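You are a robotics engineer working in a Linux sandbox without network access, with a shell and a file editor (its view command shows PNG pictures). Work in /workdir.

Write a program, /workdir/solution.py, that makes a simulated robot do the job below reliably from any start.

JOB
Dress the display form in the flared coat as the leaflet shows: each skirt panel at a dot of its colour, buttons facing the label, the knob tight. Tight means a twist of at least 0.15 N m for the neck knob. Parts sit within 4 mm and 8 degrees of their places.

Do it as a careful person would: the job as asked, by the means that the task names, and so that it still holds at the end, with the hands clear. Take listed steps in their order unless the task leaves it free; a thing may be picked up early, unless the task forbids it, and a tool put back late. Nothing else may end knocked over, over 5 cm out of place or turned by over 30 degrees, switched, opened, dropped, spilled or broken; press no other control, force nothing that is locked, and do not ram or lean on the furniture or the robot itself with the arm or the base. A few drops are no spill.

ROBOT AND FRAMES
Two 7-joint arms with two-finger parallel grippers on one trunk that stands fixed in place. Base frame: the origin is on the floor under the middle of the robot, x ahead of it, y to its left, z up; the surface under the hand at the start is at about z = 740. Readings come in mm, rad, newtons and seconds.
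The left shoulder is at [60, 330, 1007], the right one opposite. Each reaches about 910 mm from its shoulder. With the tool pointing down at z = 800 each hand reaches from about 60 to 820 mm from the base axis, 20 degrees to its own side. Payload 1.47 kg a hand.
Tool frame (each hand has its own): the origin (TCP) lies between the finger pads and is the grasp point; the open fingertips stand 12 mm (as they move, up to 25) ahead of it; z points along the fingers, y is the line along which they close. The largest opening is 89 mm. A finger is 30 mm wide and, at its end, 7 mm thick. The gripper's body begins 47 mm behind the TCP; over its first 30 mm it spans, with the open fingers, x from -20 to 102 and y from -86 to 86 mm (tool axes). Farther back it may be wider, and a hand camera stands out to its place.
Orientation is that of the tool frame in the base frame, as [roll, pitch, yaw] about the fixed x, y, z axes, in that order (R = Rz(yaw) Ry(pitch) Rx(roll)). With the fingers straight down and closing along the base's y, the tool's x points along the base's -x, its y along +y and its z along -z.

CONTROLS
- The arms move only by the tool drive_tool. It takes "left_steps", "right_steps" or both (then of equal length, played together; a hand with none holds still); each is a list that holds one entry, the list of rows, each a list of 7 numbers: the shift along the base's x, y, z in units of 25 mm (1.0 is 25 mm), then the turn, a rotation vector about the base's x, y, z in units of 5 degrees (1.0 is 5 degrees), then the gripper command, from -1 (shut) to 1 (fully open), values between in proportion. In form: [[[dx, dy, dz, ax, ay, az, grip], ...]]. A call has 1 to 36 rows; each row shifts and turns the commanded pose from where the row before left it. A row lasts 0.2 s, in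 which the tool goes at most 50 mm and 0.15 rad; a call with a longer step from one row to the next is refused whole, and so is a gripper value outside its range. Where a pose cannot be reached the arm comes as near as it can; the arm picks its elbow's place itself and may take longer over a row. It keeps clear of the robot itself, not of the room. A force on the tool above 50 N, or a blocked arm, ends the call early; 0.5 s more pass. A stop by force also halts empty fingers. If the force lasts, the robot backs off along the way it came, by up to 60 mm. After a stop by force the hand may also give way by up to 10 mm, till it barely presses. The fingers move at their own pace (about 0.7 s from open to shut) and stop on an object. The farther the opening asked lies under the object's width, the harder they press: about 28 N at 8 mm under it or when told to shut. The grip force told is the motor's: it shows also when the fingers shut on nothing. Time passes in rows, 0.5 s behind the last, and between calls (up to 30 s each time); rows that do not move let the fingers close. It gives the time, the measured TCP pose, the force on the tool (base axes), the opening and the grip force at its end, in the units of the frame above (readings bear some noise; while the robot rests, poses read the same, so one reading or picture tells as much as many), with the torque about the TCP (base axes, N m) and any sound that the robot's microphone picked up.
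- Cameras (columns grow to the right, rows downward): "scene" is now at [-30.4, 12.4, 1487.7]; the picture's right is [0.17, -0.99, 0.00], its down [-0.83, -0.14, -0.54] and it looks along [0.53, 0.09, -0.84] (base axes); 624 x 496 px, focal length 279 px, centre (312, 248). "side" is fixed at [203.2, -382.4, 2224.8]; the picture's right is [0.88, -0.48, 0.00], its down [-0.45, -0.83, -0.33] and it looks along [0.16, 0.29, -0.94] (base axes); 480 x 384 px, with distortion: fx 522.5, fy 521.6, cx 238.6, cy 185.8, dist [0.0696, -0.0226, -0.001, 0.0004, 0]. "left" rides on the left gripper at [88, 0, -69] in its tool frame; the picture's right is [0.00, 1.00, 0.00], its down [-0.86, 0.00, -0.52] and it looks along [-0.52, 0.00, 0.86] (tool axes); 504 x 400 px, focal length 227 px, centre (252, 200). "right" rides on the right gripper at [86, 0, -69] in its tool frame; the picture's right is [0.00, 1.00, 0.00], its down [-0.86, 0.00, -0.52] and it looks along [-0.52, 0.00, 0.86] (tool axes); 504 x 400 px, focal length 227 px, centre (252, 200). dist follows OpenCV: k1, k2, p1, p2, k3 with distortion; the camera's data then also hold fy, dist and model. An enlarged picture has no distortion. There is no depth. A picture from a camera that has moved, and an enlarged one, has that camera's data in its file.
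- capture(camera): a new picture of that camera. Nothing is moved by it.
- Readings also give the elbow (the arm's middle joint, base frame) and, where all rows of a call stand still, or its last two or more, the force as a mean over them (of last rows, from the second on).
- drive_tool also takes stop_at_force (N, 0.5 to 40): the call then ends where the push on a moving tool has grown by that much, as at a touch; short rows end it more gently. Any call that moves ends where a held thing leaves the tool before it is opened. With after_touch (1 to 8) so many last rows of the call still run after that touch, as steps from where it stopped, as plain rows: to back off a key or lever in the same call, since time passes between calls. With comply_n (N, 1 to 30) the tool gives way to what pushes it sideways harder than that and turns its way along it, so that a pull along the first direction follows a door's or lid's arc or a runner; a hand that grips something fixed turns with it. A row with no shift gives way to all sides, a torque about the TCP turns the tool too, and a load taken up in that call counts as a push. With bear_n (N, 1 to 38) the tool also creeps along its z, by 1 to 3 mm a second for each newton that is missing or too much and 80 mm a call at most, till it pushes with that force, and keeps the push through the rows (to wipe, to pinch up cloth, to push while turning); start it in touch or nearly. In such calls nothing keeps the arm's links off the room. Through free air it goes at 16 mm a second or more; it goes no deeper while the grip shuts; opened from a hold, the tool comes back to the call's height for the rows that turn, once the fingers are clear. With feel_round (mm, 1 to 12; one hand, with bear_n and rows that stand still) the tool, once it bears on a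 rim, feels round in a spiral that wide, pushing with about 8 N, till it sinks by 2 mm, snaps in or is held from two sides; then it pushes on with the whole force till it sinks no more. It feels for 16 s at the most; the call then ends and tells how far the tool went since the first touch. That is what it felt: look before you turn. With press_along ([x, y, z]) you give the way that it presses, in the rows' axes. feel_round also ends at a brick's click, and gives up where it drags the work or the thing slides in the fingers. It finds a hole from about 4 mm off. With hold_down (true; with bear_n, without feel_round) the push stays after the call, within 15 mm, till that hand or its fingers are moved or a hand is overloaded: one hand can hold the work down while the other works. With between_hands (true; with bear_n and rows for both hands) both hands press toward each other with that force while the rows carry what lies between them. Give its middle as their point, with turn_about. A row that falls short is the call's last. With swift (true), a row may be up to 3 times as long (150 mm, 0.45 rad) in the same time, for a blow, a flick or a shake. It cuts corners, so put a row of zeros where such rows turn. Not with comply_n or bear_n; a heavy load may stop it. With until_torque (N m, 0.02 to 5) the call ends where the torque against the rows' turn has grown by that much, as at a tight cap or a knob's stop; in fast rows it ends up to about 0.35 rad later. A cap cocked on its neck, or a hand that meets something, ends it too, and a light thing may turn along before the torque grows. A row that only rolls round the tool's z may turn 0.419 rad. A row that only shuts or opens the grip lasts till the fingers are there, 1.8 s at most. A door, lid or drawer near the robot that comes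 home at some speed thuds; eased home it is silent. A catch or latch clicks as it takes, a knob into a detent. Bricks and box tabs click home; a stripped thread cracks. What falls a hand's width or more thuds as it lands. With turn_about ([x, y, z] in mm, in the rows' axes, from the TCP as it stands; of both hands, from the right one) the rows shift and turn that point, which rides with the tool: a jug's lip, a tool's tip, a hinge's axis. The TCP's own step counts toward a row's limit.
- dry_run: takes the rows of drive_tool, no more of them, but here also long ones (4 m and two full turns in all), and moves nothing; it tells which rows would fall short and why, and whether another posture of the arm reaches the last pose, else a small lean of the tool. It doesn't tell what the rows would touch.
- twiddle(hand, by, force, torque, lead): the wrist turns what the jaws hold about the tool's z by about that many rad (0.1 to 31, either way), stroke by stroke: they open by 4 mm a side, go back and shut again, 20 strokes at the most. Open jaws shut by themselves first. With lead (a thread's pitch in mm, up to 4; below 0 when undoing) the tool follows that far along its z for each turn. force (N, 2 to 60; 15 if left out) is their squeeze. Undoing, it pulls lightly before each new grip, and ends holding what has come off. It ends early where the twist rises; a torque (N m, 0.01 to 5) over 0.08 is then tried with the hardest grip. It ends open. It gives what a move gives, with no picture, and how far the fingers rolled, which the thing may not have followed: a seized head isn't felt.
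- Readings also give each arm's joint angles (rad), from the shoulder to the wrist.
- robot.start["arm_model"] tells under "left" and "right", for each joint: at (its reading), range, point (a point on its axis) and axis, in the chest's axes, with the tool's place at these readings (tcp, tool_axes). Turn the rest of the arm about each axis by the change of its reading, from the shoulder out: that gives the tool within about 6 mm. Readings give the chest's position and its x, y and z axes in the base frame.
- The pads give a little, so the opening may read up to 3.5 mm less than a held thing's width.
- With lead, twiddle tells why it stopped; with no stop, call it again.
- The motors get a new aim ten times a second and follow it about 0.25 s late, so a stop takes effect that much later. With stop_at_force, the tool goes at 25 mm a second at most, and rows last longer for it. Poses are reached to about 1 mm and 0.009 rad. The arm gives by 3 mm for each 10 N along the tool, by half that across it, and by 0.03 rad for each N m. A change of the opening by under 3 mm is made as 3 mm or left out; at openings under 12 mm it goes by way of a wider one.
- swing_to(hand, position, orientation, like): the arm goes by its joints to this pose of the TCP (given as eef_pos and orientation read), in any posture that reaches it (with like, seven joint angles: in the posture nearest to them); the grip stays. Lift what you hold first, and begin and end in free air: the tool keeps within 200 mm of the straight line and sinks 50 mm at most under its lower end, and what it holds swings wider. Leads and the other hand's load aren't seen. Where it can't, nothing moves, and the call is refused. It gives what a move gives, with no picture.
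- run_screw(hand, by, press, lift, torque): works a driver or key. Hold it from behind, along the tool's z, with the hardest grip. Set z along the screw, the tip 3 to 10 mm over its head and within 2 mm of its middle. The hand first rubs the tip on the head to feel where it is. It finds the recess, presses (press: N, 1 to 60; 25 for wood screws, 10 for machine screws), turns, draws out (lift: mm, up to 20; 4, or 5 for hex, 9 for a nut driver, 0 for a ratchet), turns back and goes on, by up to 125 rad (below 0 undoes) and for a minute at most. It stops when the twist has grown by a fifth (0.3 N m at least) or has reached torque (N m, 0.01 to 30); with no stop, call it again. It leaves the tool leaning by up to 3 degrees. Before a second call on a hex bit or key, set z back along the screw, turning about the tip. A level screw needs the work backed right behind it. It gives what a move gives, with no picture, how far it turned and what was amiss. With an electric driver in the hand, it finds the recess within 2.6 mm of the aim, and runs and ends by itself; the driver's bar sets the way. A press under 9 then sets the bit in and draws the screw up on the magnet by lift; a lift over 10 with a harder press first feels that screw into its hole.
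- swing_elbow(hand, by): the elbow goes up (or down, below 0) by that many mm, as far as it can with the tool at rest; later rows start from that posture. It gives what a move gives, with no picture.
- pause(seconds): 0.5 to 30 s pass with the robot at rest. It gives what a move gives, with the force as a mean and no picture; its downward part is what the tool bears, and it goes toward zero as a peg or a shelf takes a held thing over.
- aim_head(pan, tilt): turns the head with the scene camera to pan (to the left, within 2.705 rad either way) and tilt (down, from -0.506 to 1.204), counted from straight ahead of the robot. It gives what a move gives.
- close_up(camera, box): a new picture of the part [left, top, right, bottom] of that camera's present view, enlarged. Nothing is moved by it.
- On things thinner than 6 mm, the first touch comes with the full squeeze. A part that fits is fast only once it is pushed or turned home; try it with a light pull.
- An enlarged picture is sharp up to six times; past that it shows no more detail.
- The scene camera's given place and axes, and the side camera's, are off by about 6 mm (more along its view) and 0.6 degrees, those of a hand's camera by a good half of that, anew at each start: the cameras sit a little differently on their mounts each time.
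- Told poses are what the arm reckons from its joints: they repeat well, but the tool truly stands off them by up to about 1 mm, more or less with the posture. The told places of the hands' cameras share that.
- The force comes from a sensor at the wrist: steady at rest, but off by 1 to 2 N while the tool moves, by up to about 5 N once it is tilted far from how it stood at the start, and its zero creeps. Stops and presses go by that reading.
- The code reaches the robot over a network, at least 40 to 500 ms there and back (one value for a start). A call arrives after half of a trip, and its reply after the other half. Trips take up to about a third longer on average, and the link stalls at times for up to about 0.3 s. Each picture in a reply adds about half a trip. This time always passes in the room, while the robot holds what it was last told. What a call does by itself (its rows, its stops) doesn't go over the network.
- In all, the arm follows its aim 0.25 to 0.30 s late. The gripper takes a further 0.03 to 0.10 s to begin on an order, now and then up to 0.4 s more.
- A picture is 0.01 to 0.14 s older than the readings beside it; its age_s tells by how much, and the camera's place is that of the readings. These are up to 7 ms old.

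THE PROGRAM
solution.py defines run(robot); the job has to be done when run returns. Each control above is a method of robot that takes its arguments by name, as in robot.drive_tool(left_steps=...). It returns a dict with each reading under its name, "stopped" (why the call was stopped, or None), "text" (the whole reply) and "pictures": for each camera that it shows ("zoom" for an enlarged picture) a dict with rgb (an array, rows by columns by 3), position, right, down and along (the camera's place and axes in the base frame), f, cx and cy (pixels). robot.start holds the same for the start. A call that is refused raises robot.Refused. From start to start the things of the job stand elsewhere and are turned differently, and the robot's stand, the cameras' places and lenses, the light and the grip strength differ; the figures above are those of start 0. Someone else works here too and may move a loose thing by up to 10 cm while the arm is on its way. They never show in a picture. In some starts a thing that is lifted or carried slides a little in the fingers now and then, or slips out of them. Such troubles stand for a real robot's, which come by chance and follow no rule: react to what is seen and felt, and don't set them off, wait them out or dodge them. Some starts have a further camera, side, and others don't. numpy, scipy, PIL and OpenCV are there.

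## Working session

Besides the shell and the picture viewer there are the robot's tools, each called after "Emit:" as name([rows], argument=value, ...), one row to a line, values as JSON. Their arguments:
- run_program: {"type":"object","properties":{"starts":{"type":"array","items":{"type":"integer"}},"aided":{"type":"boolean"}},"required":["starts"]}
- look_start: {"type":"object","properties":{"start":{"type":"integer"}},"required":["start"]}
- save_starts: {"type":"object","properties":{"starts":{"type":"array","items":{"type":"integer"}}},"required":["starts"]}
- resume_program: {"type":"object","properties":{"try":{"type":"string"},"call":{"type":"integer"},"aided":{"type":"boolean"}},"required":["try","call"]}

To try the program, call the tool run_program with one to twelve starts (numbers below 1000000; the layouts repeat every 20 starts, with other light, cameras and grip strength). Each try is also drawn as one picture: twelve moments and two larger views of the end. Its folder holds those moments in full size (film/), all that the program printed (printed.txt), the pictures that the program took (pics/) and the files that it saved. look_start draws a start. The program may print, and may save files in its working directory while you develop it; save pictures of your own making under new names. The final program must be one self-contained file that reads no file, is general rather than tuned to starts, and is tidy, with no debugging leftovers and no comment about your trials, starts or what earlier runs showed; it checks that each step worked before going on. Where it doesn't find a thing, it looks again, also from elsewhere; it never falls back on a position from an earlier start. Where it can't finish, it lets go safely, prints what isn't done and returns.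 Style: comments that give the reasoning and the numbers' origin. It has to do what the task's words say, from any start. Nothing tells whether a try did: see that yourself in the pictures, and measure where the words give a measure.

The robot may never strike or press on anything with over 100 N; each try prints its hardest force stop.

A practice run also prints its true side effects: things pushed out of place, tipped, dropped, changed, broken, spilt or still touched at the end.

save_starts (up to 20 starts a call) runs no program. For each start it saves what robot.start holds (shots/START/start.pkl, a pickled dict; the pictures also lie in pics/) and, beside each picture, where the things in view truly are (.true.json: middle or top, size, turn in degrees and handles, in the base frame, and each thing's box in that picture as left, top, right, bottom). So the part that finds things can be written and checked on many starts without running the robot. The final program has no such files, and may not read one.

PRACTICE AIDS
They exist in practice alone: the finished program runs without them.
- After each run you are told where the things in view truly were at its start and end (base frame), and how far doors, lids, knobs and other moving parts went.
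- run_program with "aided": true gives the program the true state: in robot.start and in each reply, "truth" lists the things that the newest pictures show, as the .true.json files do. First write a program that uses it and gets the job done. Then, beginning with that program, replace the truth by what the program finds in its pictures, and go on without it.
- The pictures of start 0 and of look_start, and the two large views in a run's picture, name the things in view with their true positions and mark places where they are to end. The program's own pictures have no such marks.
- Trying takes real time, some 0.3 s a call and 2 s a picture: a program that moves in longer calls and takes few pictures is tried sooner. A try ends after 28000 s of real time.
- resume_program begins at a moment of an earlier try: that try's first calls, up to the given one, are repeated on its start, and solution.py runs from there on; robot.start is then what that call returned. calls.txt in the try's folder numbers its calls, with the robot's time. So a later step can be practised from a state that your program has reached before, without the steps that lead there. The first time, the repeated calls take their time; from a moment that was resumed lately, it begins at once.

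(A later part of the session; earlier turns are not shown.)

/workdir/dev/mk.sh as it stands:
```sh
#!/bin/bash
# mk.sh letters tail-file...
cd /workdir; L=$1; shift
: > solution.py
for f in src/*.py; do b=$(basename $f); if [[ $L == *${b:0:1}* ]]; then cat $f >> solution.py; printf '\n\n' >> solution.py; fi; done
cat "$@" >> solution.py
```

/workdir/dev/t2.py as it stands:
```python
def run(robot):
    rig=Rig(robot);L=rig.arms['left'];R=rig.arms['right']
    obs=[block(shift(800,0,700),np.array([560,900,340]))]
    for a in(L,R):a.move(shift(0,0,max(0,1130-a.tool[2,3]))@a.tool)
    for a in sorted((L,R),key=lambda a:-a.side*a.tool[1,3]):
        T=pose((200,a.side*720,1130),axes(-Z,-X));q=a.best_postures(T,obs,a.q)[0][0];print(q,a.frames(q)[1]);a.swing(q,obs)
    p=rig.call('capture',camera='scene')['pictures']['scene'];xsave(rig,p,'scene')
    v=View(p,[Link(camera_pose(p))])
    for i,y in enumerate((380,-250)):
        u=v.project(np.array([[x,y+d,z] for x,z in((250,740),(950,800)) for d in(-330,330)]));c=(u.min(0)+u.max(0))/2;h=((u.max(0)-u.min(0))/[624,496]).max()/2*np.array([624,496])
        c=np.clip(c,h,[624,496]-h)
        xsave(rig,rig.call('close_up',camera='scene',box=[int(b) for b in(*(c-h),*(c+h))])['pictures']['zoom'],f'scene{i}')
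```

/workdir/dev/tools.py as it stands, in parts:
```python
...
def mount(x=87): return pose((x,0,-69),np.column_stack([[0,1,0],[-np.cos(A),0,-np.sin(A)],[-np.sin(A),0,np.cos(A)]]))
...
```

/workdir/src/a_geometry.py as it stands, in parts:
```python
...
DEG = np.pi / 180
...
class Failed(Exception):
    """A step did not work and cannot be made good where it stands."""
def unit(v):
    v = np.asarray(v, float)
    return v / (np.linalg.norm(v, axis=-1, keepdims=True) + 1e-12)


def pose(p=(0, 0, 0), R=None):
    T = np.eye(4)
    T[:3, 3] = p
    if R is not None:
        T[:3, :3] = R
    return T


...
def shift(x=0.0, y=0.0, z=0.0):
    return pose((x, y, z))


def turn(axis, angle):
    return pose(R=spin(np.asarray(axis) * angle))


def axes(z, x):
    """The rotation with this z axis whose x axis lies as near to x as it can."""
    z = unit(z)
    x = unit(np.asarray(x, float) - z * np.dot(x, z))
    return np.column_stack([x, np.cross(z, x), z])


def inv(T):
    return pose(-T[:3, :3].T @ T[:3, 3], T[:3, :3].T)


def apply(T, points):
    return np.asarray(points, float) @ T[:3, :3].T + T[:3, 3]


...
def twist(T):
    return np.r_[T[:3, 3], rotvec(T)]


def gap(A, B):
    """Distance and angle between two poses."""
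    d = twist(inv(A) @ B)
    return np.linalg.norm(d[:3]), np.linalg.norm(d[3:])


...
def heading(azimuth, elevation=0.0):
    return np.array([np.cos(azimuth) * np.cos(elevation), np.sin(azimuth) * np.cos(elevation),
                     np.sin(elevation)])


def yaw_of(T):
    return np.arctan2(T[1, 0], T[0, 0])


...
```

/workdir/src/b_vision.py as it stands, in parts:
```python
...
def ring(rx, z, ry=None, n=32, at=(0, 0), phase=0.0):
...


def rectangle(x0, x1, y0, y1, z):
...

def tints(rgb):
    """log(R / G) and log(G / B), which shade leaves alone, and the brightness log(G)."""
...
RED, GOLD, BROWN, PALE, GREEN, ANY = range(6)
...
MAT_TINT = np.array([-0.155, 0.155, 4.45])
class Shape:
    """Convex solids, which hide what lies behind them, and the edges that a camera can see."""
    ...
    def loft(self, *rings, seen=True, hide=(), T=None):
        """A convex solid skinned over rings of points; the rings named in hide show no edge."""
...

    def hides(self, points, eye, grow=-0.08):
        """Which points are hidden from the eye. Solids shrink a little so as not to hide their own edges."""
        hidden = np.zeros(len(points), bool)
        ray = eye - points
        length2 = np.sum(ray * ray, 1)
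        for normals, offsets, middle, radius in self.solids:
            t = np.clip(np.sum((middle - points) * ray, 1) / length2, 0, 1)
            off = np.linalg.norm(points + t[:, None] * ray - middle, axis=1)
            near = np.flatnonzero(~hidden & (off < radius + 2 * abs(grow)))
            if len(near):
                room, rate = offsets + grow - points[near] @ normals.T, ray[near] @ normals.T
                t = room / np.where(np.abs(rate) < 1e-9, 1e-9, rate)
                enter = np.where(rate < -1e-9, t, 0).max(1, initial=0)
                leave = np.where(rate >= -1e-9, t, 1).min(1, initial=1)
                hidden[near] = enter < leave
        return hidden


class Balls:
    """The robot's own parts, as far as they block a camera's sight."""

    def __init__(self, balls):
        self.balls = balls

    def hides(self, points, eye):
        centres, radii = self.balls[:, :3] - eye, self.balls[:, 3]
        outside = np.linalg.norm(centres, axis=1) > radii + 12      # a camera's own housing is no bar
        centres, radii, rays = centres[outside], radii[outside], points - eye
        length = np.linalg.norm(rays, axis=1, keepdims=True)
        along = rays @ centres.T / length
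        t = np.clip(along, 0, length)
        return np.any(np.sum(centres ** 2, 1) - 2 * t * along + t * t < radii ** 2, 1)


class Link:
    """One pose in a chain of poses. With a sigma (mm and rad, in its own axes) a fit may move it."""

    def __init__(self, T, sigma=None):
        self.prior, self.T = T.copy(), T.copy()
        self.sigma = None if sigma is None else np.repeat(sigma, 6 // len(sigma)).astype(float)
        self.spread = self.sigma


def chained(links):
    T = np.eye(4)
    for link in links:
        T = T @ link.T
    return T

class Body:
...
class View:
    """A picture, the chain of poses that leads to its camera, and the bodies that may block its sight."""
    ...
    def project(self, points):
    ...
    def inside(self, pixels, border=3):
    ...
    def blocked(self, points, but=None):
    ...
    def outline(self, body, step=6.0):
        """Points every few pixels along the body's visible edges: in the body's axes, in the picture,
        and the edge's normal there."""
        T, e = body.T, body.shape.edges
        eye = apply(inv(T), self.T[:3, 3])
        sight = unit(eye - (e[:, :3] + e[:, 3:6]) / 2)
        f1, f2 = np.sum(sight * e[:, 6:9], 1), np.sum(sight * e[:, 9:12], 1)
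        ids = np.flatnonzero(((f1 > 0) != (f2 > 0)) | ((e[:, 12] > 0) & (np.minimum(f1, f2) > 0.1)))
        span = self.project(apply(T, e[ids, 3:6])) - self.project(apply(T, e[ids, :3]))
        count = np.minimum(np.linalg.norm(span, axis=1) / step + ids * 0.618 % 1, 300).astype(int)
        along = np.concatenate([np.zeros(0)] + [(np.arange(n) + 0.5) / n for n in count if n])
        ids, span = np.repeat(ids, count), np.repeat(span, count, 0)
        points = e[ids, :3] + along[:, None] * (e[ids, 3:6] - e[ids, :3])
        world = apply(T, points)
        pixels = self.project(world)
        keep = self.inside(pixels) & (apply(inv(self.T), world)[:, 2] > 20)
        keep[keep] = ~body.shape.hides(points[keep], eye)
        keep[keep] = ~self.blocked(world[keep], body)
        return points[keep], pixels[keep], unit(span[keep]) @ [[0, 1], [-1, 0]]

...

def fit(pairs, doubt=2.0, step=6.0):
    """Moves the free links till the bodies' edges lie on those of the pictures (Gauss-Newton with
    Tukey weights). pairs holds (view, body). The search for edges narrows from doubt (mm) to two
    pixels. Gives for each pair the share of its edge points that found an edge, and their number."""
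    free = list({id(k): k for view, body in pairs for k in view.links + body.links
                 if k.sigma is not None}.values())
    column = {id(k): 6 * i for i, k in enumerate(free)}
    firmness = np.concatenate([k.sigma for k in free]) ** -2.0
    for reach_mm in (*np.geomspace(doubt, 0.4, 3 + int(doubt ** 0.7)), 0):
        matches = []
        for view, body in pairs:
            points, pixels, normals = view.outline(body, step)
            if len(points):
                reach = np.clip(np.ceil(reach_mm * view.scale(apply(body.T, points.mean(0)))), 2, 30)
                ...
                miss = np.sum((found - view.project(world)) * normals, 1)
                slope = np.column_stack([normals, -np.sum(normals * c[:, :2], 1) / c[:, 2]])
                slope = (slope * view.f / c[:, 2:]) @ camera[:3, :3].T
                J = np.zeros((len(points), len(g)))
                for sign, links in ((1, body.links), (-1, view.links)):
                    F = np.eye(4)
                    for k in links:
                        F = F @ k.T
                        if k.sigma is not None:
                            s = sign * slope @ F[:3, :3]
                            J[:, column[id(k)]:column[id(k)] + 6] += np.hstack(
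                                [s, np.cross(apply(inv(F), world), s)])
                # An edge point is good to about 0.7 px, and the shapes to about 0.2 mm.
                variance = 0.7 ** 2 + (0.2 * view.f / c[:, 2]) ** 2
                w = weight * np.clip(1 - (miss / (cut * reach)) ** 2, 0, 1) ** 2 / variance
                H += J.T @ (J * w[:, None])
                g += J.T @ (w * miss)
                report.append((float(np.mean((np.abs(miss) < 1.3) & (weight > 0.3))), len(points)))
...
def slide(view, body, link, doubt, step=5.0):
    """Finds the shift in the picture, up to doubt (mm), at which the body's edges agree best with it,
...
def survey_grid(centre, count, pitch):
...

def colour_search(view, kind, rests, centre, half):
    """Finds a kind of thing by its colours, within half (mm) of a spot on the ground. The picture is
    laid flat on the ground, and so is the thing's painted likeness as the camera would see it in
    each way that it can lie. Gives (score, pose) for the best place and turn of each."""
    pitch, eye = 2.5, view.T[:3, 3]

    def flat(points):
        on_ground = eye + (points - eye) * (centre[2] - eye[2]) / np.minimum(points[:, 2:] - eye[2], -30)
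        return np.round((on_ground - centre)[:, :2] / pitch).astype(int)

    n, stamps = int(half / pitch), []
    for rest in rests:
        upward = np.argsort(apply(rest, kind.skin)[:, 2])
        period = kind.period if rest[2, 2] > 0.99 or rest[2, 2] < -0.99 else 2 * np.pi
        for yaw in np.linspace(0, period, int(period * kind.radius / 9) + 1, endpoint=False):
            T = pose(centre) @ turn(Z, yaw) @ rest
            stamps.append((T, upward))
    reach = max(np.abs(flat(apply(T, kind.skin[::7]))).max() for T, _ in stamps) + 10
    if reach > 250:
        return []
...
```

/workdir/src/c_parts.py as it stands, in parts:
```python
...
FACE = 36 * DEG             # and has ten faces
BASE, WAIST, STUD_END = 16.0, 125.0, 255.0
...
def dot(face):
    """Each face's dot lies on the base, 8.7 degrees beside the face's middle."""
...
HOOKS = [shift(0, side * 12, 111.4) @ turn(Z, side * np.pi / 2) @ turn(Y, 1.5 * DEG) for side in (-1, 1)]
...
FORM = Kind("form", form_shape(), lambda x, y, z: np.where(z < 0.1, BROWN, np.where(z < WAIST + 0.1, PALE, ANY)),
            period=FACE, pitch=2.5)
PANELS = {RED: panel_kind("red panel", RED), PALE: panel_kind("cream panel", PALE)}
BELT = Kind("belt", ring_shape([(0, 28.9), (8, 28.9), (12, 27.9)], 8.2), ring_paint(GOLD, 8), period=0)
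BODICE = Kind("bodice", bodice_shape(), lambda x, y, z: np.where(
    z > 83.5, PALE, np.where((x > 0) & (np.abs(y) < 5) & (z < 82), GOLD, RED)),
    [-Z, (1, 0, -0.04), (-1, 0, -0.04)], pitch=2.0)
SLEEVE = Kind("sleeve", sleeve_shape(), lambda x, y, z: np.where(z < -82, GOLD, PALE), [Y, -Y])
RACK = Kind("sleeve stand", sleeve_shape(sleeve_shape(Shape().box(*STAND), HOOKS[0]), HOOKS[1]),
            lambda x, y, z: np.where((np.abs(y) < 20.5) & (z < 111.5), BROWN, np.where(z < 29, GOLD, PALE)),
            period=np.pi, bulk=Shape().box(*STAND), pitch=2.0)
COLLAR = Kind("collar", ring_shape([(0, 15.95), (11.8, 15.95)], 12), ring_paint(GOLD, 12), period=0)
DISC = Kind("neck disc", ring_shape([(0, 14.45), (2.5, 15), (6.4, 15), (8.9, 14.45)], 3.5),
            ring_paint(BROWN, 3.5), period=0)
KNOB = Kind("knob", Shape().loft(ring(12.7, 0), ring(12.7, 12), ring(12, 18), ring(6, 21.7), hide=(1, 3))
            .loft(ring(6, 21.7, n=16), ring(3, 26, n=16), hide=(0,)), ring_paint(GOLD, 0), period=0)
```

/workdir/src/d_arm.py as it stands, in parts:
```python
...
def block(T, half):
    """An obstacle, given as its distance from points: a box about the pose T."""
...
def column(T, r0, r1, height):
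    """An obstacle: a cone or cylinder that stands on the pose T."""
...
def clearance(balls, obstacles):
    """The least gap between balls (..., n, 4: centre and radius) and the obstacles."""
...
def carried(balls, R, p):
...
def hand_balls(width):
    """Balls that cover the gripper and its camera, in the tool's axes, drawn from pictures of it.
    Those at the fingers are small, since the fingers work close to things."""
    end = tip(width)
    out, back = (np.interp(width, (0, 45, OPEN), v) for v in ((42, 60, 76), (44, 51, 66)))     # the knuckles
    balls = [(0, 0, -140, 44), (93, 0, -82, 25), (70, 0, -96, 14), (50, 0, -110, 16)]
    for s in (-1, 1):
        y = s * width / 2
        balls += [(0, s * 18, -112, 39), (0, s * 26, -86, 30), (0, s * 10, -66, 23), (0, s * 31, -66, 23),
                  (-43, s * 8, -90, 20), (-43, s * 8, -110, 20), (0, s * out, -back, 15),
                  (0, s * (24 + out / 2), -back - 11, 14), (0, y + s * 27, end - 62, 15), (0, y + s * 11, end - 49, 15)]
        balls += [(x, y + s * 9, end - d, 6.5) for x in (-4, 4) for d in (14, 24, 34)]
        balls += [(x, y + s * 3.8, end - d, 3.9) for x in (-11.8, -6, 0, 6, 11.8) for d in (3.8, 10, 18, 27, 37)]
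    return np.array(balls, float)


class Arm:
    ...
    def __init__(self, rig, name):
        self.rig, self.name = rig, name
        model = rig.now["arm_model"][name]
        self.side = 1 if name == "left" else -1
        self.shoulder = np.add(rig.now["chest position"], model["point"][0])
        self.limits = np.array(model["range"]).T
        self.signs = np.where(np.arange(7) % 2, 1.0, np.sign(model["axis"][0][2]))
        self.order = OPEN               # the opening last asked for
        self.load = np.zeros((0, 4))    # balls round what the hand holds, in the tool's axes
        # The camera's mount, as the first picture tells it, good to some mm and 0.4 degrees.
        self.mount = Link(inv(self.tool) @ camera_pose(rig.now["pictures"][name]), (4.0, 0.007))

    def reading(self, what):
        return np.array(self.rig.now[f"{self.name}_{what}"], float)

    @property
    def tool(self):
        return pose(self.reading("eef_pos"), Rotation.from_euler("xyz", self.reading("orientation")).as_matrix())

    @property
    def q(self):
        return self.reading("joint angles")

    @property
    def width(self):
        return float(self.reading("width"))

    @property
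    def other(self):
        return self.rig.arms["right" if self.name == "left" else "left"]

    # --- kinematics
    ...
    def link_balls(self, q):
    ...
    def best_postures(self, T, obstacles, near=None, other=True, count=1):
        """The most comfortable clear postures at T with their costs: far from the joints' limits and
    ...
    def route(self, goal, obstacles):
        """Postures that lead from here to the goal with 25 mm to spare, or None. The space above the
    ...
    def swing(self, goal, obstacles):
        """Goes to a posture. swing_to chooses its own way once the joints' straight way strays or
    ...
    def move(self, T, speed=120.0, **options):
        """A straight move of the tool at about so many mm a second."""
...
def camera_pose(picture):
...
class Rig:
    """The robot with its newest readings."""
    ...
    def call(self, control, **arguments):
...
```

View /tmp/a.png

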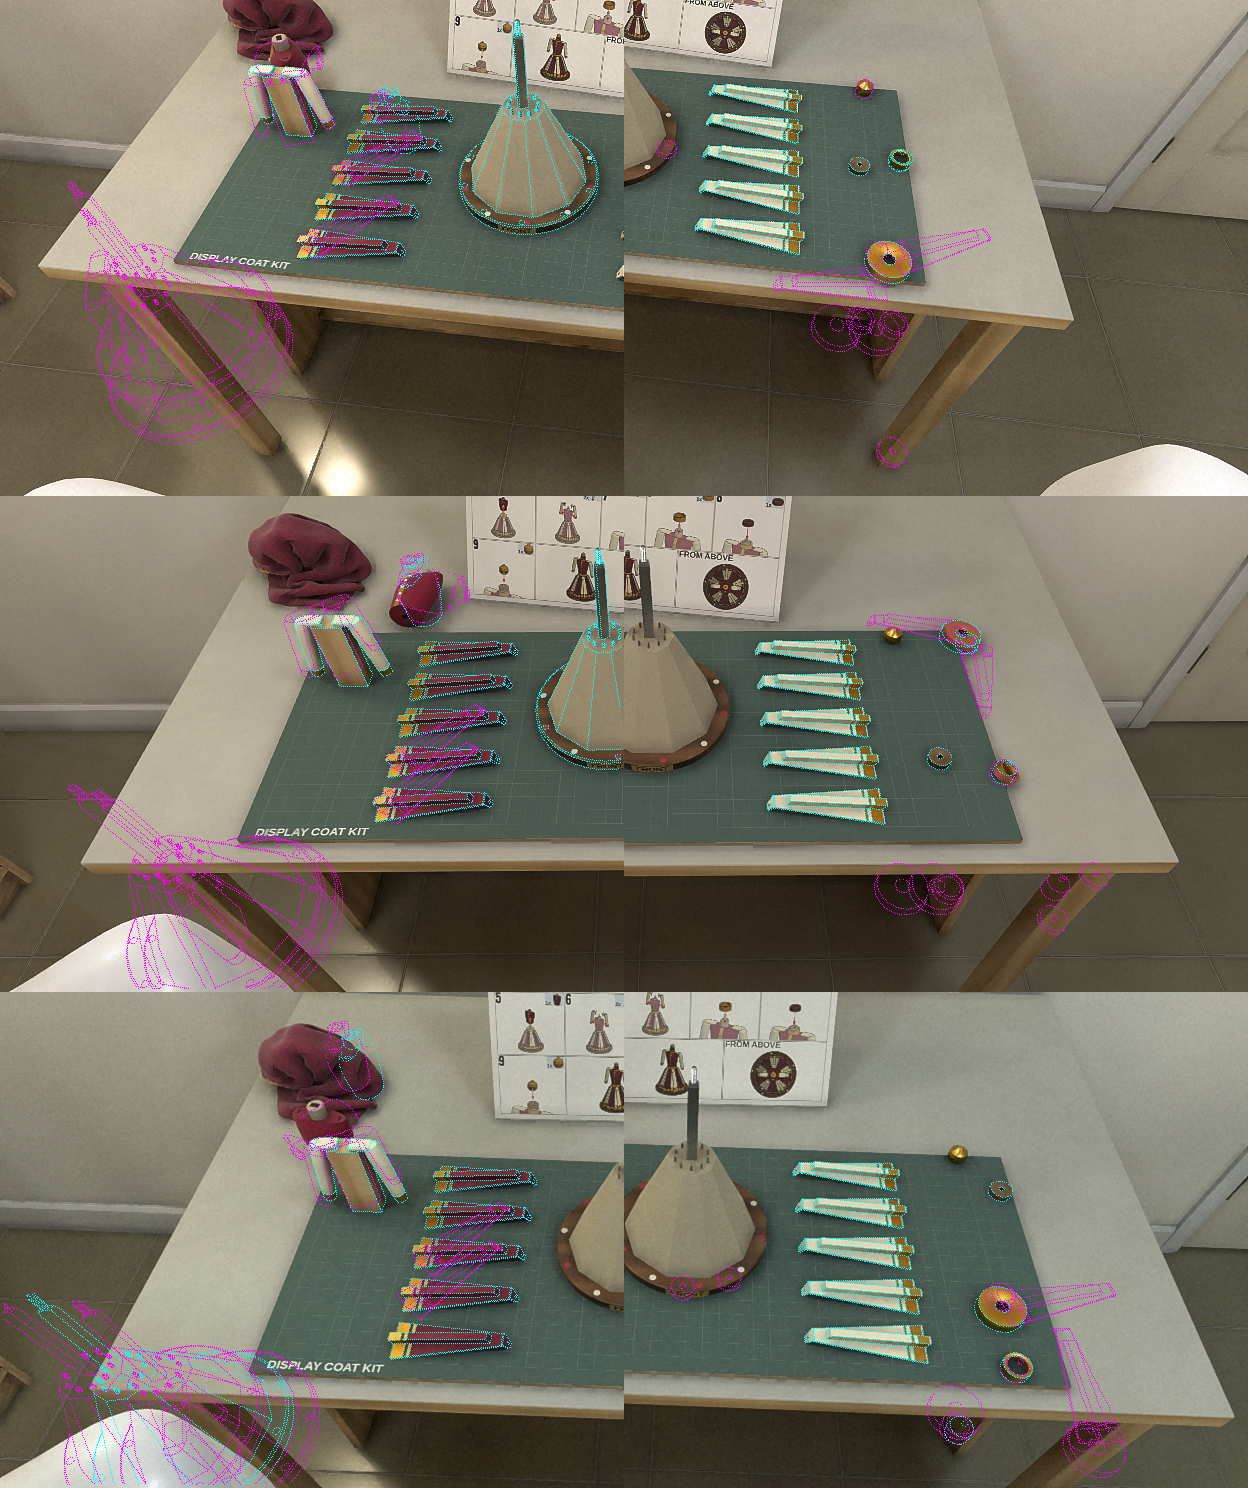

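```bash
cd /workdir; python - <<'EOF'
s=open('src/b_vision.py').read()
a=s.index('    def hides(self, points, eye, grow');b=s.index('class Balls:')
s=s[:a]+'''    def hides(self, points, eye):
        """Which points are hidden from the eye. Solids shrink a little so as not to hide their own edges."""
        hidden = np.zeros(len(points), bool)
        near = passes(np.array([(*middle, radius) for _, _, middle, radius in self.solids]), points, eye)
        for k in np.flatnonzero(near.any(0)):
            normals, offsets, _, _ = self.solids[k]
            i = np.flatnonzero(near[:, k] & ~hidden)
            room, rate = offsets - 0.08 - points[i] @ normals.T, (eye - points[i]) @ normals.T
            t = room / np.where(np.abs(rate) < 1e-9, 1e-9, rate)
            enter = np.where(rate < -1e-9, t, 0).max(1, initial=0)
            hidden[i] = enter < np.where(rate >= -1e-9, t, 1).min(1, initial=1)
        return hidden


def passes(balls, points, eye):
    """For each point and each ball (centre, radius): whether the line of sight meets the ball."""
    centres, rays = balls[:, :3] - eye, points - eye
    length = np.linalg.norm(rays, axis=1, keepdims=True)
    along = rays @ centres.T / length
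    t = np.clip(along, 0, length)
    return np.sum(centres ** 2, 1) - 2 * t * along + t * t < balls[:, 3] ** 2


'''+s[b:]
a=s.index('        centres, radii = self.balls[:, :3] - eye');b=s.index('class Link:')
s=s[:a]+'''        apart = np.linalg.norm(self.balls[:, :3] - eye, axis=1) > self.balls[:, 3] + 15    # not the camera itself
        return passes(self.balls[apart], points, eye).any(1)


'''+s[b:]
s=s.replace('''        keep[keep] = ~body.shape.hides(points[keep], eye)
        keep[keep] = ~self.blocked(world[keep], body)
''','''        if keep.any():
            keep[keep] = ~body.shape.hides(points[keep], eye)
            keep[keep] = ~self.blocked(world[keep], body)
''')
open('src/b_vision.py','w').write(s)

s=open('src/d_arm.py').read()
s=s.replace('''        # The camera's mount, as the first''','''        self._links = [Link(np.eye(4))]
        # The camera's mount, as the first''')
s=s.replace('''    @property
    def q(self):''','''    @property
    def links(self):
        """The tool's pose for fits: it truly stands off the told one by about 0.5 mm and 0.1 degree."""
        if max(gap(self._links[0].prior, self.tool) * np.array([1, 200])) > 0.15:
            self._links = [Link(self.tool, (0.5, 0.0015))]
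        return self._links

    @property
    def q(self):''')
open('src/d_arm.py','w').write(s)
s=open('src/c_parts.py').read()
s=s.replace('''            period=FACE, pitch=2.5)''','''            period=FACE, pitch=2.5,
            bulk=Shape().loft(ring(101, -BASE, n=20), ring(101, 0, n=20)).box(-3.5, 3.5, -6, 6, WAIST, 236)
            .loft(ring(84.1, 0, n=10, phase=FACE / 2), ring(28.4, WAIST, n=10, phase=FACE / 2))
            .loft(ring(22, WAIST, n=10), ring(22, WAIST + 8, n=10)).box(-3, 3, -3, 3, 236, STUD_END))''')
open('src/c_parts.py','w').write(s)
EOF
cat > src/e_world.py <<'EOF'
# ---------------------------------------------------------------------------------------------
# The table and what is on it
# ---------------------------------------------------------------------------------------------

# How unsure a pose is before a fit: mm along x, y, z, then rad about them.
RESTING = (5, 5, 1.5, 0.02, 0.02, 0.15)
TIPPED = (5, 5, 4, 0.15, 0.15, 0.15)
SETTLED = (0.3, 0.006)
MAT_THICKNESS = 9.0


class Thing(Body):
    """A thing of the job. It lies by itself, or it rides on a carrier: an arm or another thing."""

    def __init__(self, kind, T):
        self.kind, self.shape = kind, kind.shape
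        self.carrier, self.own = None, [Link(T)]
        self.seat = None        # its place in the coat, once it is there

    @property
    def links(self):
        return (self.carrier.links if self.carrier else []) + self.own

    @property
    def middle(self):
        return apply(self.T, self.kind.middle)

    @property
    def corners(self):
        return apply(self.T, self.kind.skin[::len(self.kind.skin) // 150])

    def put(self, T, carrier=None):
        self.carrier = carrier
        self.own = [Link(inv(chained(carrier.links)) @ T if carrier else T)]

    def loosen(self, sigma, frame=None):
        """Lets fits move it by about sigma in a frame's axes; by default, level ones at its middle."""
        frame = pose(self.middle) if frame is None else frame
        base = chained(self.carrier.links) if self.carrier else np.eye(4)
        self.own = [Link(inv(base) @ frame, sigma), Link(inv(frame) @ self.T)]
        return self

    def distance(self, points):
        return self.kind.bulk.distance(apply(inv(self.T), points))


class World:
    def __init__(self, rig):
        self.rig, self.arms = rig, list(rig.arms.values())
        self.things, self.form = [], None
        self.table, self.mat, self.mat_half = 740.0, None, None
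        self.scene_camera = Link(camera_pose(rig.now["pictures"]["scene"]), (7.0, 0.011))
        self.casts = {}
        # Till it has been seen, everything as high as the form may stand anywhere on the table.
        self.clutter = [block(shift(800, 0, 740), np.array([480, 900, 300]))]

    def obstacles(self, but=()):
        ground = [lambda points: points[..., 2] - self.table]
        if self.mat is not None:
            ground.append(block(self.mat @ shift(z=-20), np.r_[self.mat_half + 1.5, 20]))
        return ground + self.clutter + [t.distance for t in self.things if t not in but and t.carrier not in self.arms]

    def beyond_mat(self, points):
        """How far points lie outside the mat's outline; below zero inside it."""
        return (np.abs(apply(inv(self.mat), points)[..., :2]) - self.mat_half).max(-1)

    def set_down(self, kind, T):
        """T, raised or lowered till the thing touches the mat or the table."""
        skin = apply(T, kind.skin)
        return shift(z=np.max(self.table + MAT_THICKNESS * (self.beyond_mat(skin) < 0) - skin[:, 2])) @ T

    # --- pictures

    def blockers(self):
        balls = [np.vstack([a.link_balls(a.q), carried(hand_balls(a.width), a.tool[:3, :3], a.tool[:3, 3])])
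                 for a in self.arms]
        return self.things + [Body(Balls(np.vstack(balls)))]

    def photo(self, arm, points=None, margin=10.0):
        """A picture from an arm's camera, or without an arm from the head's, enlarged to show the
        points with a margin (mm) round them."""
        name = arm.name if arm else "scene"
        links = arm.links + [arm.mount] if arm else [self.scene_camera]
        whole = self.rig.robot.start["pictures"][name]
        size = np.array(whole["rgb"].shape[1::-1])
        c = apply(inv(chained(links)), np.zeros((0, 3)) if points is None else points)
        c = c[c[:, 2] > 30]
        share = 1.0
        if len(c):
            pixels = np.clip(whole["f"] * c[:, :2] / c[:, 2:] + [whole["cx"], whole["cy"]], 0, size)
            extent = np.ptp(pixels, axis=0) + 2 * margin * whole["f"] / np.median(c[:, 2])
            share = max(1 / 6, *(extent / size))     # it is sharp up to six times
        if share > 0.9:
            picture = self.rig.call("capture", camera=name)["pictures"][name]
        else:
            corner = np.clip((pixels.min(0) + pixels.max(0) - share * size) / 2, 0, (1 - share) * size)
            box = [int(v) for v in (*corner, *(corner + share * size))]
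            picture = self.rig.call("close_up", camera=name, box=box)["pictures"]["zoom"]
        if name not in self.casts:
            # Each camera's first picture shows the mat, the greenest thing by far.
            tint = tints(cv2.blur(picture["rgb"], (5, 5))[::2, ::2]).reshape(-1, 3)
            tint = tint[tint[:, 2] > 3.6]
            self.casts[name] = np.median(tint[tint[:, 0] < np.percentile(tint[:, 0], 1.5) + 0.06], 0) - MAT_TINT
        return View(picture, links, self.blockers(), self.casts[name])

    def park(self, arm):
        """Takes an arm out to its side, clear of the other arm's work and of the head's sight."""
        T = pose((200, arm.side * 700, 1150), axes(-Z, -X))
        if np.linalg.norm(arm.tool[:3, 3] - T[:3, 3]) > 60:
            obstacles = self.obstacles()
            arm.swing(arm.best_postures(T, obstacles, arm.q)[0][0], obstacles)

    def vantage(self, arm, centre, distance, directions, sights=None, rolls=range(0, 360, 40)):
        """Brings an arm's camera to look at centre from the best of these directions that it can
        reach. Gives the direction, or None. Of the points in sights, most must then be in view."""
        obstacles, options = self.obstacles(), []
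        held = [t.distance for t in self.things if t.carrier is arm.other]
        blockers = [b for b in self.things if b.carrier is not arm]
        other = arm.other
        blockers.append(Body(Balls(np.vstack([
            other.link_balls(other.q), carried(hand_balls(other.width), other.tool[:3, :3], other.tool[:3, 3])]))))
        for rank, direction in enumerate(directions):
            eye = centre + distance * direction
            if sights is not None:
                hidden = [b.shape.hides(apply(inv(b.T), sights), apply(inv(b.T), eye)) for b in blockers]
                if np.any(hidden, 0).mean() > 0.3:
                    continue
            for roll in rolls:
                # The fingers fill the picture's lower part, so centre is put a little above its middle.
                C = pose(eye, axes(-direction, np.cross(Z + 1e-3 * X, direction))) @ turn(Z, roll * DEG) @ turn(X, -0.15)
                T = C @ inv(arm.mount.T)
                hand = carried(np.vstack([hand_balls(arm.width), arm.load]), T[:3, :3], T[:3, 3])
                if clearance(hand, obstacles + held) > 20:
                    options += [(cost + 0.4 * rank, q, direction) for q, cost in arm.best_postures(T, obstacles + held, arm.q)]
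            if options and min(o[0] for o in options) < 2.5 + 0.4 * rank:
                break
        for _, q, direction in sorted(options, key=lambda o: o[0])[:3]:
            if arm.route(q, obstacles + held) is not None:
                arm.swing(q, obstacles + held)
                return direction
        return None

    def overlook(self, centre, distance, elevations, avoid=None, arms=None):
        """Has the nearer hand that can look at a spot, from the side of its shoulder if possible, and
        from well off the direction avoid. Gives the arm and the direction, or None twice."""
        for arm in sorted(arms or self.arms, key=lambda a: np.linalg.norm(a.shoulder - centre)):
            if len(arm.load):
                continue
            home = np.arctan2(*(arm.shoulder - centre)[1::-1])
            directions = [heading(home + a * DEG, e * DEG) for e in elevations for a in (0, 45, -45, 90, -90)]
            directions = [d for d in directions if avoid is None or d @ avoid < np.cos(35 * DEG)]
            self.park(arm.other)
            direction = self.vantage(arm, centre, distance, directions, centre + ring(15, 12, n=6))
            if direction is not None:
                return arm, direction
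        return None, None

    # --- finding things

    def ways_to_lie(self, kind, T, eye):
        """A pose found at the mat's level may truly be on the mat, beside it, or tipped over its edge."""
        middle = apply(T, kind.middle)
        if self.mat is None:
            return [(T, (20, 20, 5, 0.01, 0.01, 0.15))]
        beyond = self.beyond_mat(middle)
        outward = unit([self.beyond_mat(middle + d) - beyond for d in np.eye(3)])
        tipped = -8 < beyond < kind.radius and kind not in (FORM, RACK)
        ways = []
        for angle in (0, 12, 22, 32) if tipped else (0,):
            U = pose(middle) @ turn(np.cross(Z, outward), angle * DEG) @ pose(-middle) @ T
            drop = self.set_down(kind, U)[2, 3] - U[2, 3]
            ways.append((pose(drop * (middle - eye) / (middle - eye)[2]) @ U, TIPPED if tipped else RESTING))
        return ways

    def agreement(self, thing, views, doubt):
        """Fits a thing to pictures. Gives the share of its edges that were found, times the share of
        its surface that has the right colour, in the picture where that is least."""
        report = fit([(v, thing) for v in views], doubt, 5)
        merits = []
        for view, (share, count) in zip(views, report):
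            if count >= 20:
                skin, colours = (a[::len(a) // 500] for a in (thing.kind.skin, thing.kind.colours))
                likeness, seen = view.colours(apply(thing.T, skin), thing)
                seen &= ~thing.shape.hides(skin, apply(inv(thing.T), view.T[:3, 3]) ) & (colours != ANY)
                right = likeness[np.arange(len(skin)), colours]
                parts = [(seen & (colours == c)) for c in range(ANY)]
                parts = [(right[p].mean(), p.sum() ** 0.5) for p in parts if p.sum() > 3]
                colour = np.average(*zip(*parts)[:1], weights=None) if False else (
                    sum(m * w for m, w in parts) / sum(w for _, w in parts) if parts else 0)
                merits.append(share * min(1.0, colour / 0.7))
        return min(merits, default=0.0)

    def spot(self, kind, view, centres, half, odd=True, least=0.72):
        """Looks for a kind of thing in a picture, round these spots. Gives the best one, or None."""
        rests = kind.rests if odd else kind.rests[:1]
        guesses = [g for c in centres for g in colour_search(view, kind, rests, np.r_[c[:2], self.table + MAT_THICKNESS], half)]
        tried, best = [], (least, None)
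        for score, T in sorted(guesses, key=lambda g: -g[0]):
            middle = apply(T, kind.middle)
            if self.mat is not None and (self.beyond_mat(middle) > 220 or middle[0] < self.mat[0, 3] - self.mat_half[0] - 45):
                continue
            alike = [np.linalg.norm(middle - m) < 10 and (not kind.period or gap(T, U)[1] < 0.3) for m, U in tried]
            if any(alike):
                continue
            tried.append((middle, T))
            for U, sigma in self.ways_to_lie(kind, T, view.T[:3, 3]):
                thing = Thing(kind, U).loosen(TIPPED if odd and U[2, 2] < 0.3 else sigma)
                slide(view, thing, thing.own[0], 5)
                best = max(best, (self.agreement(thing, [view], 4), thing), key=lambda b: b[0])
            if len(tried) >= 24 or (best[0] > 0.88 and len(tried) >= 3):
                break
        return best[1]
EOF
cd runs; python - <<'EOF'
import cv2,numpy as np
a=cv2.imread('004_start0/left0base.png')[0:70,180:340];b=cv2.imread('007_start9/scene1.png')[230:300,0:160]
import glob
print([f for f in glob.glob('00[23]*/*.png')][:40])
cv2.imwrite('/tmp/a.png',cv2.resize(np.vstack([a,b]),None,fx=5,fy=5,interpolation=cv2.INTER_CUBIC))
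EOF
```

```text
['002_start0/leaf2.png', '002_start0/s0.png', '002_start0/leaf.png', '002_start0/leaf1.png', '002_start0/form.png', '002_start0/leaf0.png', '002_start0/leaf3.png', '002_start0/film.png', '003_start0/botop.png', '003_start0/stop.png', '003_start0/boside.png', '003_start0/ktop.png', '003_start0/fraw.png', '003_start0/sside.png', '003_start0/ftop.png', '003_start0/pside.png', '003_start0/btop.png', '003_start0/fall.png', '003_start0/kside.png', '003_start0/fside.png', '003_start0/fraw2.png', '003_start0/dtop.png', '003_start0/fside2.png', '003_start0/ptop.png', '003_start0/dside.png', '003_start0/film.png']
```

View /tmp/a.png

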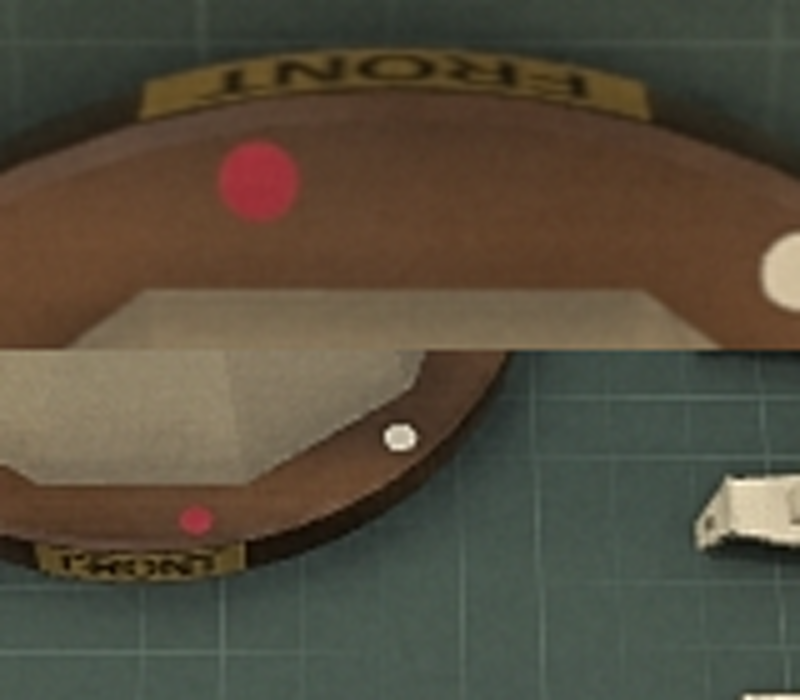

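```bash
cd /workdir; python - <<'EOF'
s=open('src/b_vision.py').read()
s=s.replace("def fit(pairs, doubt=2.0, step=6.0):","def fit(pairs, doubt=2.0, step=6.0, free=None):")
s=s.replace('''    free = list({id(k): k for view, body in pairs for k in view.links + body.links
                 if k.sigma is not None}.values())''','''    free = free or list({id(k): k for view, body in pairs for k in view.links + body.links
                         if k.sigma is not None}.values())''')
s=s.replace("                        if k.sigma is not None:\n                            s = sign","                        if id(k) in column:\n                            s = sign")
open('src/b_vision.py','w').write(s)
s=open('src/e_world.py').read()
a=s.index('    def agreement(');
s=s[:a]+'''    @staticmethod
    def colour_share(thing, view):
        """The share of a thing's visible surface that has the right colour; small marks count for more."""
        skin, colours = (a[::len(a) // 500] for a in (thing.kind.skin, thing.kind.colours))
        likeness, seen = view.colours(apply(thing.T, skin), thing)
        seen &= ~thing.shape.hides(skin, apply(inv(thing.T), view.T[:3, 3])) & (colours != ANY)
        weight = seen / np.sqrt(np.bincount(colours[seen], minlength=6) + 1)[colours]
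        return weight @ likeness[np.arange(len(skin)), colours] / (weight.sum() + 1e-9)

    def merit(self, thing, views, doubt):
        """Fits a thing to pictures. Gives the share of its edges that were found, less where its colours
        are wrong, in the picture where that is least. A true fit has about 0.9, a false one under 0.6."""
        report = fit([(view, thing) for view in views], doubt, 5)
        return min((share * min(1.0, self.colour_share(thing, view) / 0.7)
                    for view, (share, count) in zip(views, report) if count >= 20), default=0.0)

    def spot(self, kind, view, centres, half, least=0.74):
        """Looks for a kind of thing in a picture, round these spots. Gives the best one, or None."""
        level = self.table + MAT_THICKNESS
        guesses = [g for c in centres for g in colour_search(view, kind, np.r_[c[:2], level], half)]
        tried, best = [], (least, None)
        for _, T in sorted(guesses, key=lambda g: -g[0]):
            middle = apply(T, kind.middle)
            alike = [np.linalg.norm(middle - m) < 10 and gap(T, U)[1] * kind.radius < 18 for m, U in tried]
            if any(alike) or not self.over_table(middle):
                continue
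            tried.append((middle, T))
            for U, sigma in self.ways_to_lie(kind, T, view.T[:3, 3]):
                thing = Thing(kind, U).loosen(sigma)
                slide(view, thing, thing.own[0], 5)
                best = max(best, (self.merit(thing, [view], 4), thing), key=lambda b: b[0])
            if len(tried) >= 20 or (best[0] > 0.88 and len(tried) >= 3):
                break
        return best[1]

    def tiles(self, rows, columns):
        """Spots spread over the mat and the table beside and behind it."""
        x, y = self.mat_half
        return [apply(self.mat, (u, v, 0)) for u in np.linspace(-x - 30, x + 130, 2 * rows + 1)[1::2]
                for v in np.linspace(-y - 170, y + 170, 2 * columns + 1)[1::2]]

    def search(self, kinds, near=None):
        """Finds one thing for each entry of kinds and adds it to the things: first with the head's camera,
        then from above with a hand's, and then once more from a lower angle. Gives those found."""
        kinds, found = list(kinds), []

        def look(view, centres, half):
            for kind in dict.fromkeys(kinds):
                while kind in kinds and (thing := self.spot(kind, view, centres, half)):
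                    thing.put(thing.T)
                    kinds.remove(kind)
                    for things in (found, self.things, view.blockers):
                        things.append(thing)

        if near is None:
            for arm in self.arms:
                self.park(arm)
            tiles = np.array(self.tiles(2, 4))
            for centres in (tiles[[0, 1, 4, 5]], tiles[[2, 3, 6, 7]]):
                look(self.photo(None, centres, 170), centres, 160)
            spots = sorted(tiles, key=lambda c: -np.linalg.norm(c - self.mat[:3, 3]))
        else:
            spots = [np.r_[near[:2], self.mat[2, 3]]] + sorted(self.tiles(2, 4), key=lambda c: np.linalg.norm(c - near))
        for elevations in ((80, 60), (50, 35)):
            for centre in spots:
                if not kinds:
                    return found
                arm, _ = self.overlook(centre, 380, elevations)
                if arm:
                    look(self.photo(arm, centre + ring(210, 0, n=8)), [centre], 175)
        return found

    # --- the first look round

    def find_mat(self, view):
        grid = survey_grid(np.array([600, 0, self.table + MAT_THICKNESS]), 340, 2.5)
        likeness, _ = view.colours(grid)
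        green = np.uint8(view.inside(view.project(grid)) & (likeness[..., GREEN] > 0.5))
        _, labels, stats, _ = cv2.connectedComponentsWithStats(cv2.morphologyEx(green, cv2.MORPH_OPEN, np.ones((3, 3))))
        if len(stats) < 2 or stats[1:, 4].max() < 10000:
            raise Failed("the mat is not to be seen")
        (x, y), sides, angle = cv2.minAreaRect(np.float32(grid[labels == 1 + stats[1:, 4].argmax(), :2]))
        quarters = round(angle / 90)
        self.mat = shift(x, y, grid[0, 0, 2]) @ turn(Z, (angle - 90 * quarters) * DEG)
        self.mat_half = np.roll(sides, quarters) / 2 + 1

    def find_form(self):
        """Finds the form, and by seeing it from several sides, how the cameras really sit on their mounts."""
        overview = self.photo(None, apply(self.mat, rectangle(-200, 200, -260, 260, 100)), 60)
        form = self.spot(FORM, overview, self.tiles(2, 4)[1:3] + self.tiles(2, 4)[5:7], 160, least=0.5)
        if form is None:
            raise Failed("the display form is not to be seen")
        self.form, self.things = form, [form]
        # From here on the unseen things are taken to be as high as the sleeve stand, and the leaflet behind.
        self.clutter = [block(self.mat, np.array([600, 900, 125])), column(form.T, 130, 40, 290),
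                        block(self.mat @ shift(self.mat_half[0] + 200), np.array([200, 400, 250]))]
        centre, views = apply(form.T, (0, 0, 100)), []
        for arm in self.arms:
            self.park(arm.other)
            home, rolls = np.arctan2(*(arm.shoulder - centre)[1::-1]), np.arange(0, 360, 30)
            for swing, elevation in ((-45, 35), (35, 40), (0, 70), (0, 45)):
                directions = [heading(home + (arm.side * -swing + a) * DEG, (elevation + e) * DEG)
                              for a, e in ((0, 0), (15, 8), (-15, 8), (0, 16))]
                # The last view is taken with the hand rolled a quarter turn from the one before.
                if (swing, elevation) == (0, 45) and views:
                    level = axes(-directions[0], np.cross(Z, directions[0]))
                    roll = yaw_of(level.T @ views[-1].T[:3, :3]) / DEG
                    rolls = roll + np.array([70, 100, -70, -100])
                if self.vantage(arm, centre, 340, directions, rolls=rolls) is not None:
                    views.append(self.photo(arm, form.corners, 35))
            if sum(v.links[-1] is arm.mount for v in views) < 3:
                raise Failed(f"the {arm.name} hand cannot look at the form")
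        tries = []
        for yaw in np.arange(0, FACE, 4 * DEG):
            trial = Thing(FORM, form.T @ turn(Z, yaw)).loosen((20, 20, 10, 0.01, 0.01, 0.1))
            views[0].blockers = [b for b in views[0].blockers if b is not form]
            slide(views[0], trial, trial.own[0], 35)
            tries.append((fit([(views[0], trial)], 5, free=trial.own[:1])[0][0], trial.T))
        T = max(tries, key=lambda t: t[0])[1]
        form.put(pose(T[:3, 3]) @ turn(Z, yaw_of(T)))
        form.loosen((30, 30, 10, 0.001, 0.001, 0.1))
        for view in views + [overview]:
            # Each view is first laid on the form by itself; the joint fit then shares out its error.
            link = view.links[0]
            firm, link.sigma = link.sigma, np.repeat((15, 0.02), 3)
            slide(view, form, link, 30 if view is overview else 18)
            fit([(view, form)], 4, free=[link])
            link.sigma = firm
        pairs = [(view, form) for view in views + [overview]]
        fit(pairs, 1.5)
        self.read_marks(views)
        shares = [share for share, _ in fit(pairs, 1.0)]
        if np.median(shares) < 0.6:
            raise Failed("the form does not fit its pictures")
        for arm in self.arms:
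            arm.mount = Link(arm.mount.T)
        self.scene_camera = Link(self.scene_camera.T, (1.0, 0.0015))
        self.table = form.T[2, 3] - BASE - MAT_THICKNESS

    def read_marks(self, views):
        """Turns the form's x axis to the gold label on its rim, and reads which faces have the red dots."""
        def shown(points, colour):
            total = count = 0
            for view in views:
                likeness, seen = view.colours(apply(self.form.T, points), self.form)
                seen &= ~self.form.shape.hides(points, apply(inv(self.form.T), view.T[:3, 3]))
                total, count = total + likeness[seen, colour].sum(), count + seen.sum()
            return total / (count + 3)

        gold = [shown(np.array([100.5 * heading(k * FACE + a * DEG) + z * Z for a in range(-13, 14, 2) for z in (-4, -8, -12)]), GOLD)
                for k in range(10)]
        if max(gold) < 0.2:
            raise Failed("the FRONT label is not to be seen")
        self.form.put(self.form.T @ turn(Z, np.argmax(gold) * FACE))
        self.form.loosen((30, 30, 10, 0.001, 0.001, 0.1))
        dots = np.array([dot(k) for k in range(10)])
        first = int(shown(dots[1::2], RED) + shown(dots[0::2], PALE) > shown(dots[0::2], RED) + shown(dots[1::2], PALE))
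        self.faces = {RED: range(first, 10, 2), PALE: range(1 - first, 10, 2)}

    def find_clutter(self):
        """What else stands on the table: a heap of red cloth, and behind the mat the printed leaflet."""
        for arm in self.arms:
            self.park(arm)
        view = self.photo(None, np.array(self.tiles(2, 4)[4:]), 200)
        self.clutter = []
        # The cloth is a dome about 70 mm high, so its outline is read at half that height.
        grid = survey_grid(self.mat[:3, 3] + 20 * Z, 200, 4.0)
        likeness, seen = view.colours(grid)
        red = cv2.morphologyEx(np.uint8(seen & (likeness[..., RED] > 0.5)), cv2.MORPH_OPEN, np.ones((5, 5)))
        _, labels, stats, _ = cv2.connectedComponentsWithStats(cv2.morphologyEx(red, cv2.MORPH_CLOSE, np.ones((5, 5))))
        for k in 1 + np.flatnonzero(stats[1:, 4] > 300):
            (x, y), radius = cv2.minEnclosingCircle(np.float32(grid[labels == k, :2]))
            self.clutter.append(column(shift(x, y, self.table), 0.9 * radius, 0.5 * radius, 75))
        # The leaflet's print is the only busy patch there. It leans back from its foot, 240 mm high.
        grid = survey_grid(np.r_[self.mat[:2, 3], self.table], 200, 3.0)
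        likeness, seen = view.colours(grid)
        grey = cv2.remap(view.rgb[..., 1].astype(np.float32), view.project(grid).astype(np.float32), None, cv2.INTER_LINEAR)
        local = apply(inv(self.mat), grid)
        behind = (local[..., 0] > self.mat_half[0] + 8) & (local[..., 0] < self.mat_half[0] + 170)
        plain = cv2.erode(np.uint8(seen & behind & (np.abs(local[..., 1]) < self.mat_half[1] - 60)), np.ones((5, 5)))
        busy = plain & (cv2.morphologyEx(grey, cv2.MORPH_GRADIENT, np.ones((3, 3))) > 25)
        busy &= ~cv2.dilate(np.uint8(likeness[..., RED] > 0.3), np.ones((11, 11)))
        busy = cv2.morphologyEx(cv2.morphologyEx(busy, cv2.MORPH_CLOSE, np.ones((15, 15))), cv2.MORPH_OPEN, np.ones((9, 9)))
        if busy.sum() > 200:
            outline = cv2.approxPolyDP(cv2.convexHull(np.float32(grid[busy > 0, :2])), 6, True)[:, 0]
            foot = np.column_stack([outline, np.full(len(outline), self.table)])
            card = Shape().loft(foot, foot + 240 * Z + 50 * self.mat[:3, 0], seen=False)
            self.clutter.append(lambda points: card.distance(points) - 12)
            self.card = card

    def survey(self):
        for arm in self.arms:
            arm.move(shift(z=max(0.0, 1130 - arm.tool[2, 3])) @ arm.tool)
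        for arm in sorted(self.arms, key=lambda a: -a.side * a.tool[1, 3]):
            self.park(arm)
        self.find_mat(self.photo(None))
        self.find_form()
        for arm in self.arms:
            self.park(arm)
        self.find_mat(self.photo(None, apply(self.mat, rectangle(*np.outer(self.mat_half, (-1, 1)).ravel(), 0)), 40))
        wanted = [RACK, *[PANELS[RED]] * 5, *[PANELS[PALE]] * 5, BELT, BODICE, COLLAR, DISC, KNOB]
        for thing in self.search(wanted):
            wanted.remove(thing.kind)
        if wanted:
            raise Failed("not to be found: " + ", ".join(kind.name for kind in wanted))
        rack = self.of(RACK)[0]
        rack.shape = RACK.bulk
        self.things += [Thing(SLEEVE, rack.T @ hook) for hook in HOOKS]
        self.find_clutter()

    def of(self, kind):
        return [t for t in self.things if t.kind is kind]
'''
s=s.replace('''        middle = apply(T, kind.middle)
        if self.mat is None:
            return [(T, (20, 20, 5, 0.01, 0.01, 0.15))]
''','''        middle = apply(T, kind.middle)
''')
s=s.replace("TIPPED if tipped else RESTING))","TIPPED if tipped or T[2, 2] < 0.3 else RESTING))")
s=s.replace('''    def set_down(''','''    def over_table(self, point):
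        """The table's front edge is near the mat's; to the sides and behind it reaches farther."""
        return self.beyond_mat(point) < 200 and apply(inv(self.mat), point)[0] > -self.mat_half[0] - 40

    def set_down(''')
open('src/e_world.py','w').write(s)
s=open('src/b_vision.py').read()
s=s.replace("def colour_search(view, kind, rests, centre, half):","def colour_search(view, kind, centre, half):").replace("for rest in rests:","for rest in kind.rests:")
open('src/b_vision.py','w').write(s)
EOF
cat > dev/rec.py <<'EOF'
import pickle,time as _time
from PIL import Image
np.set_printoptions(precision=2,suppress=True,linewidth=170)
class Recorder:
    """logs every call so that a run can be replayed offline"""
    def __init__(s,robot):
        s.r=robot;s.start=robot.start;s.Refused=robot.Refused;s.f=open('log.pkl','wb');pickle.dump(s.pack(robot.start),s.f);s.n=0
    def pack(s,r):
        r=dict(r);r['pictures']={k:{**p,'rgb':cv2.imencode('.png',p['rgb'])[1]} for k,p in r.get('pictures',{}).items()};return r
    def __getattr__(s,name):
        def f(**k):
            s.n+=1
            try:r=getattr(s.r,name)(**k)
            except s.Refused as e:
                pickle.dump((name,k,str(e)),s.f);s.f.flush();raise
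            pickle.dump((name,k,s.pack(r)),s.f);s.f.flush();return r
        return f
EOF
cat > dev/t3.py <<'EOF'
def run(robot):
    robot=Recorder(robot);rig=Rig(robot);w=World(rig);t0=_time.time()
    try:w.survey()
    except Failed as e:print('FAILED',e)
    for t in w.things:print(t.kind.name,t.middle,round(yaw_of(t.T)/DEG,1),round(np.arccos(t.T[2,2])/DEG))
    print(w.mat[:3,3],w.mat_half,w.table,w.faces,robot.n,_time.time()-t0)
    for a in w.arms:print(twist(inv(a.mount.T)@inv(Arm(Rig(robot),a.name).tool)@camera_pose(robot.start['pictures'][a.name])))
    print('.\n'*3)
EOF
dev/mk.sh abcde dev/rec.py dev/t3.py; python -c "import solution"
```

```text
(no output)
```

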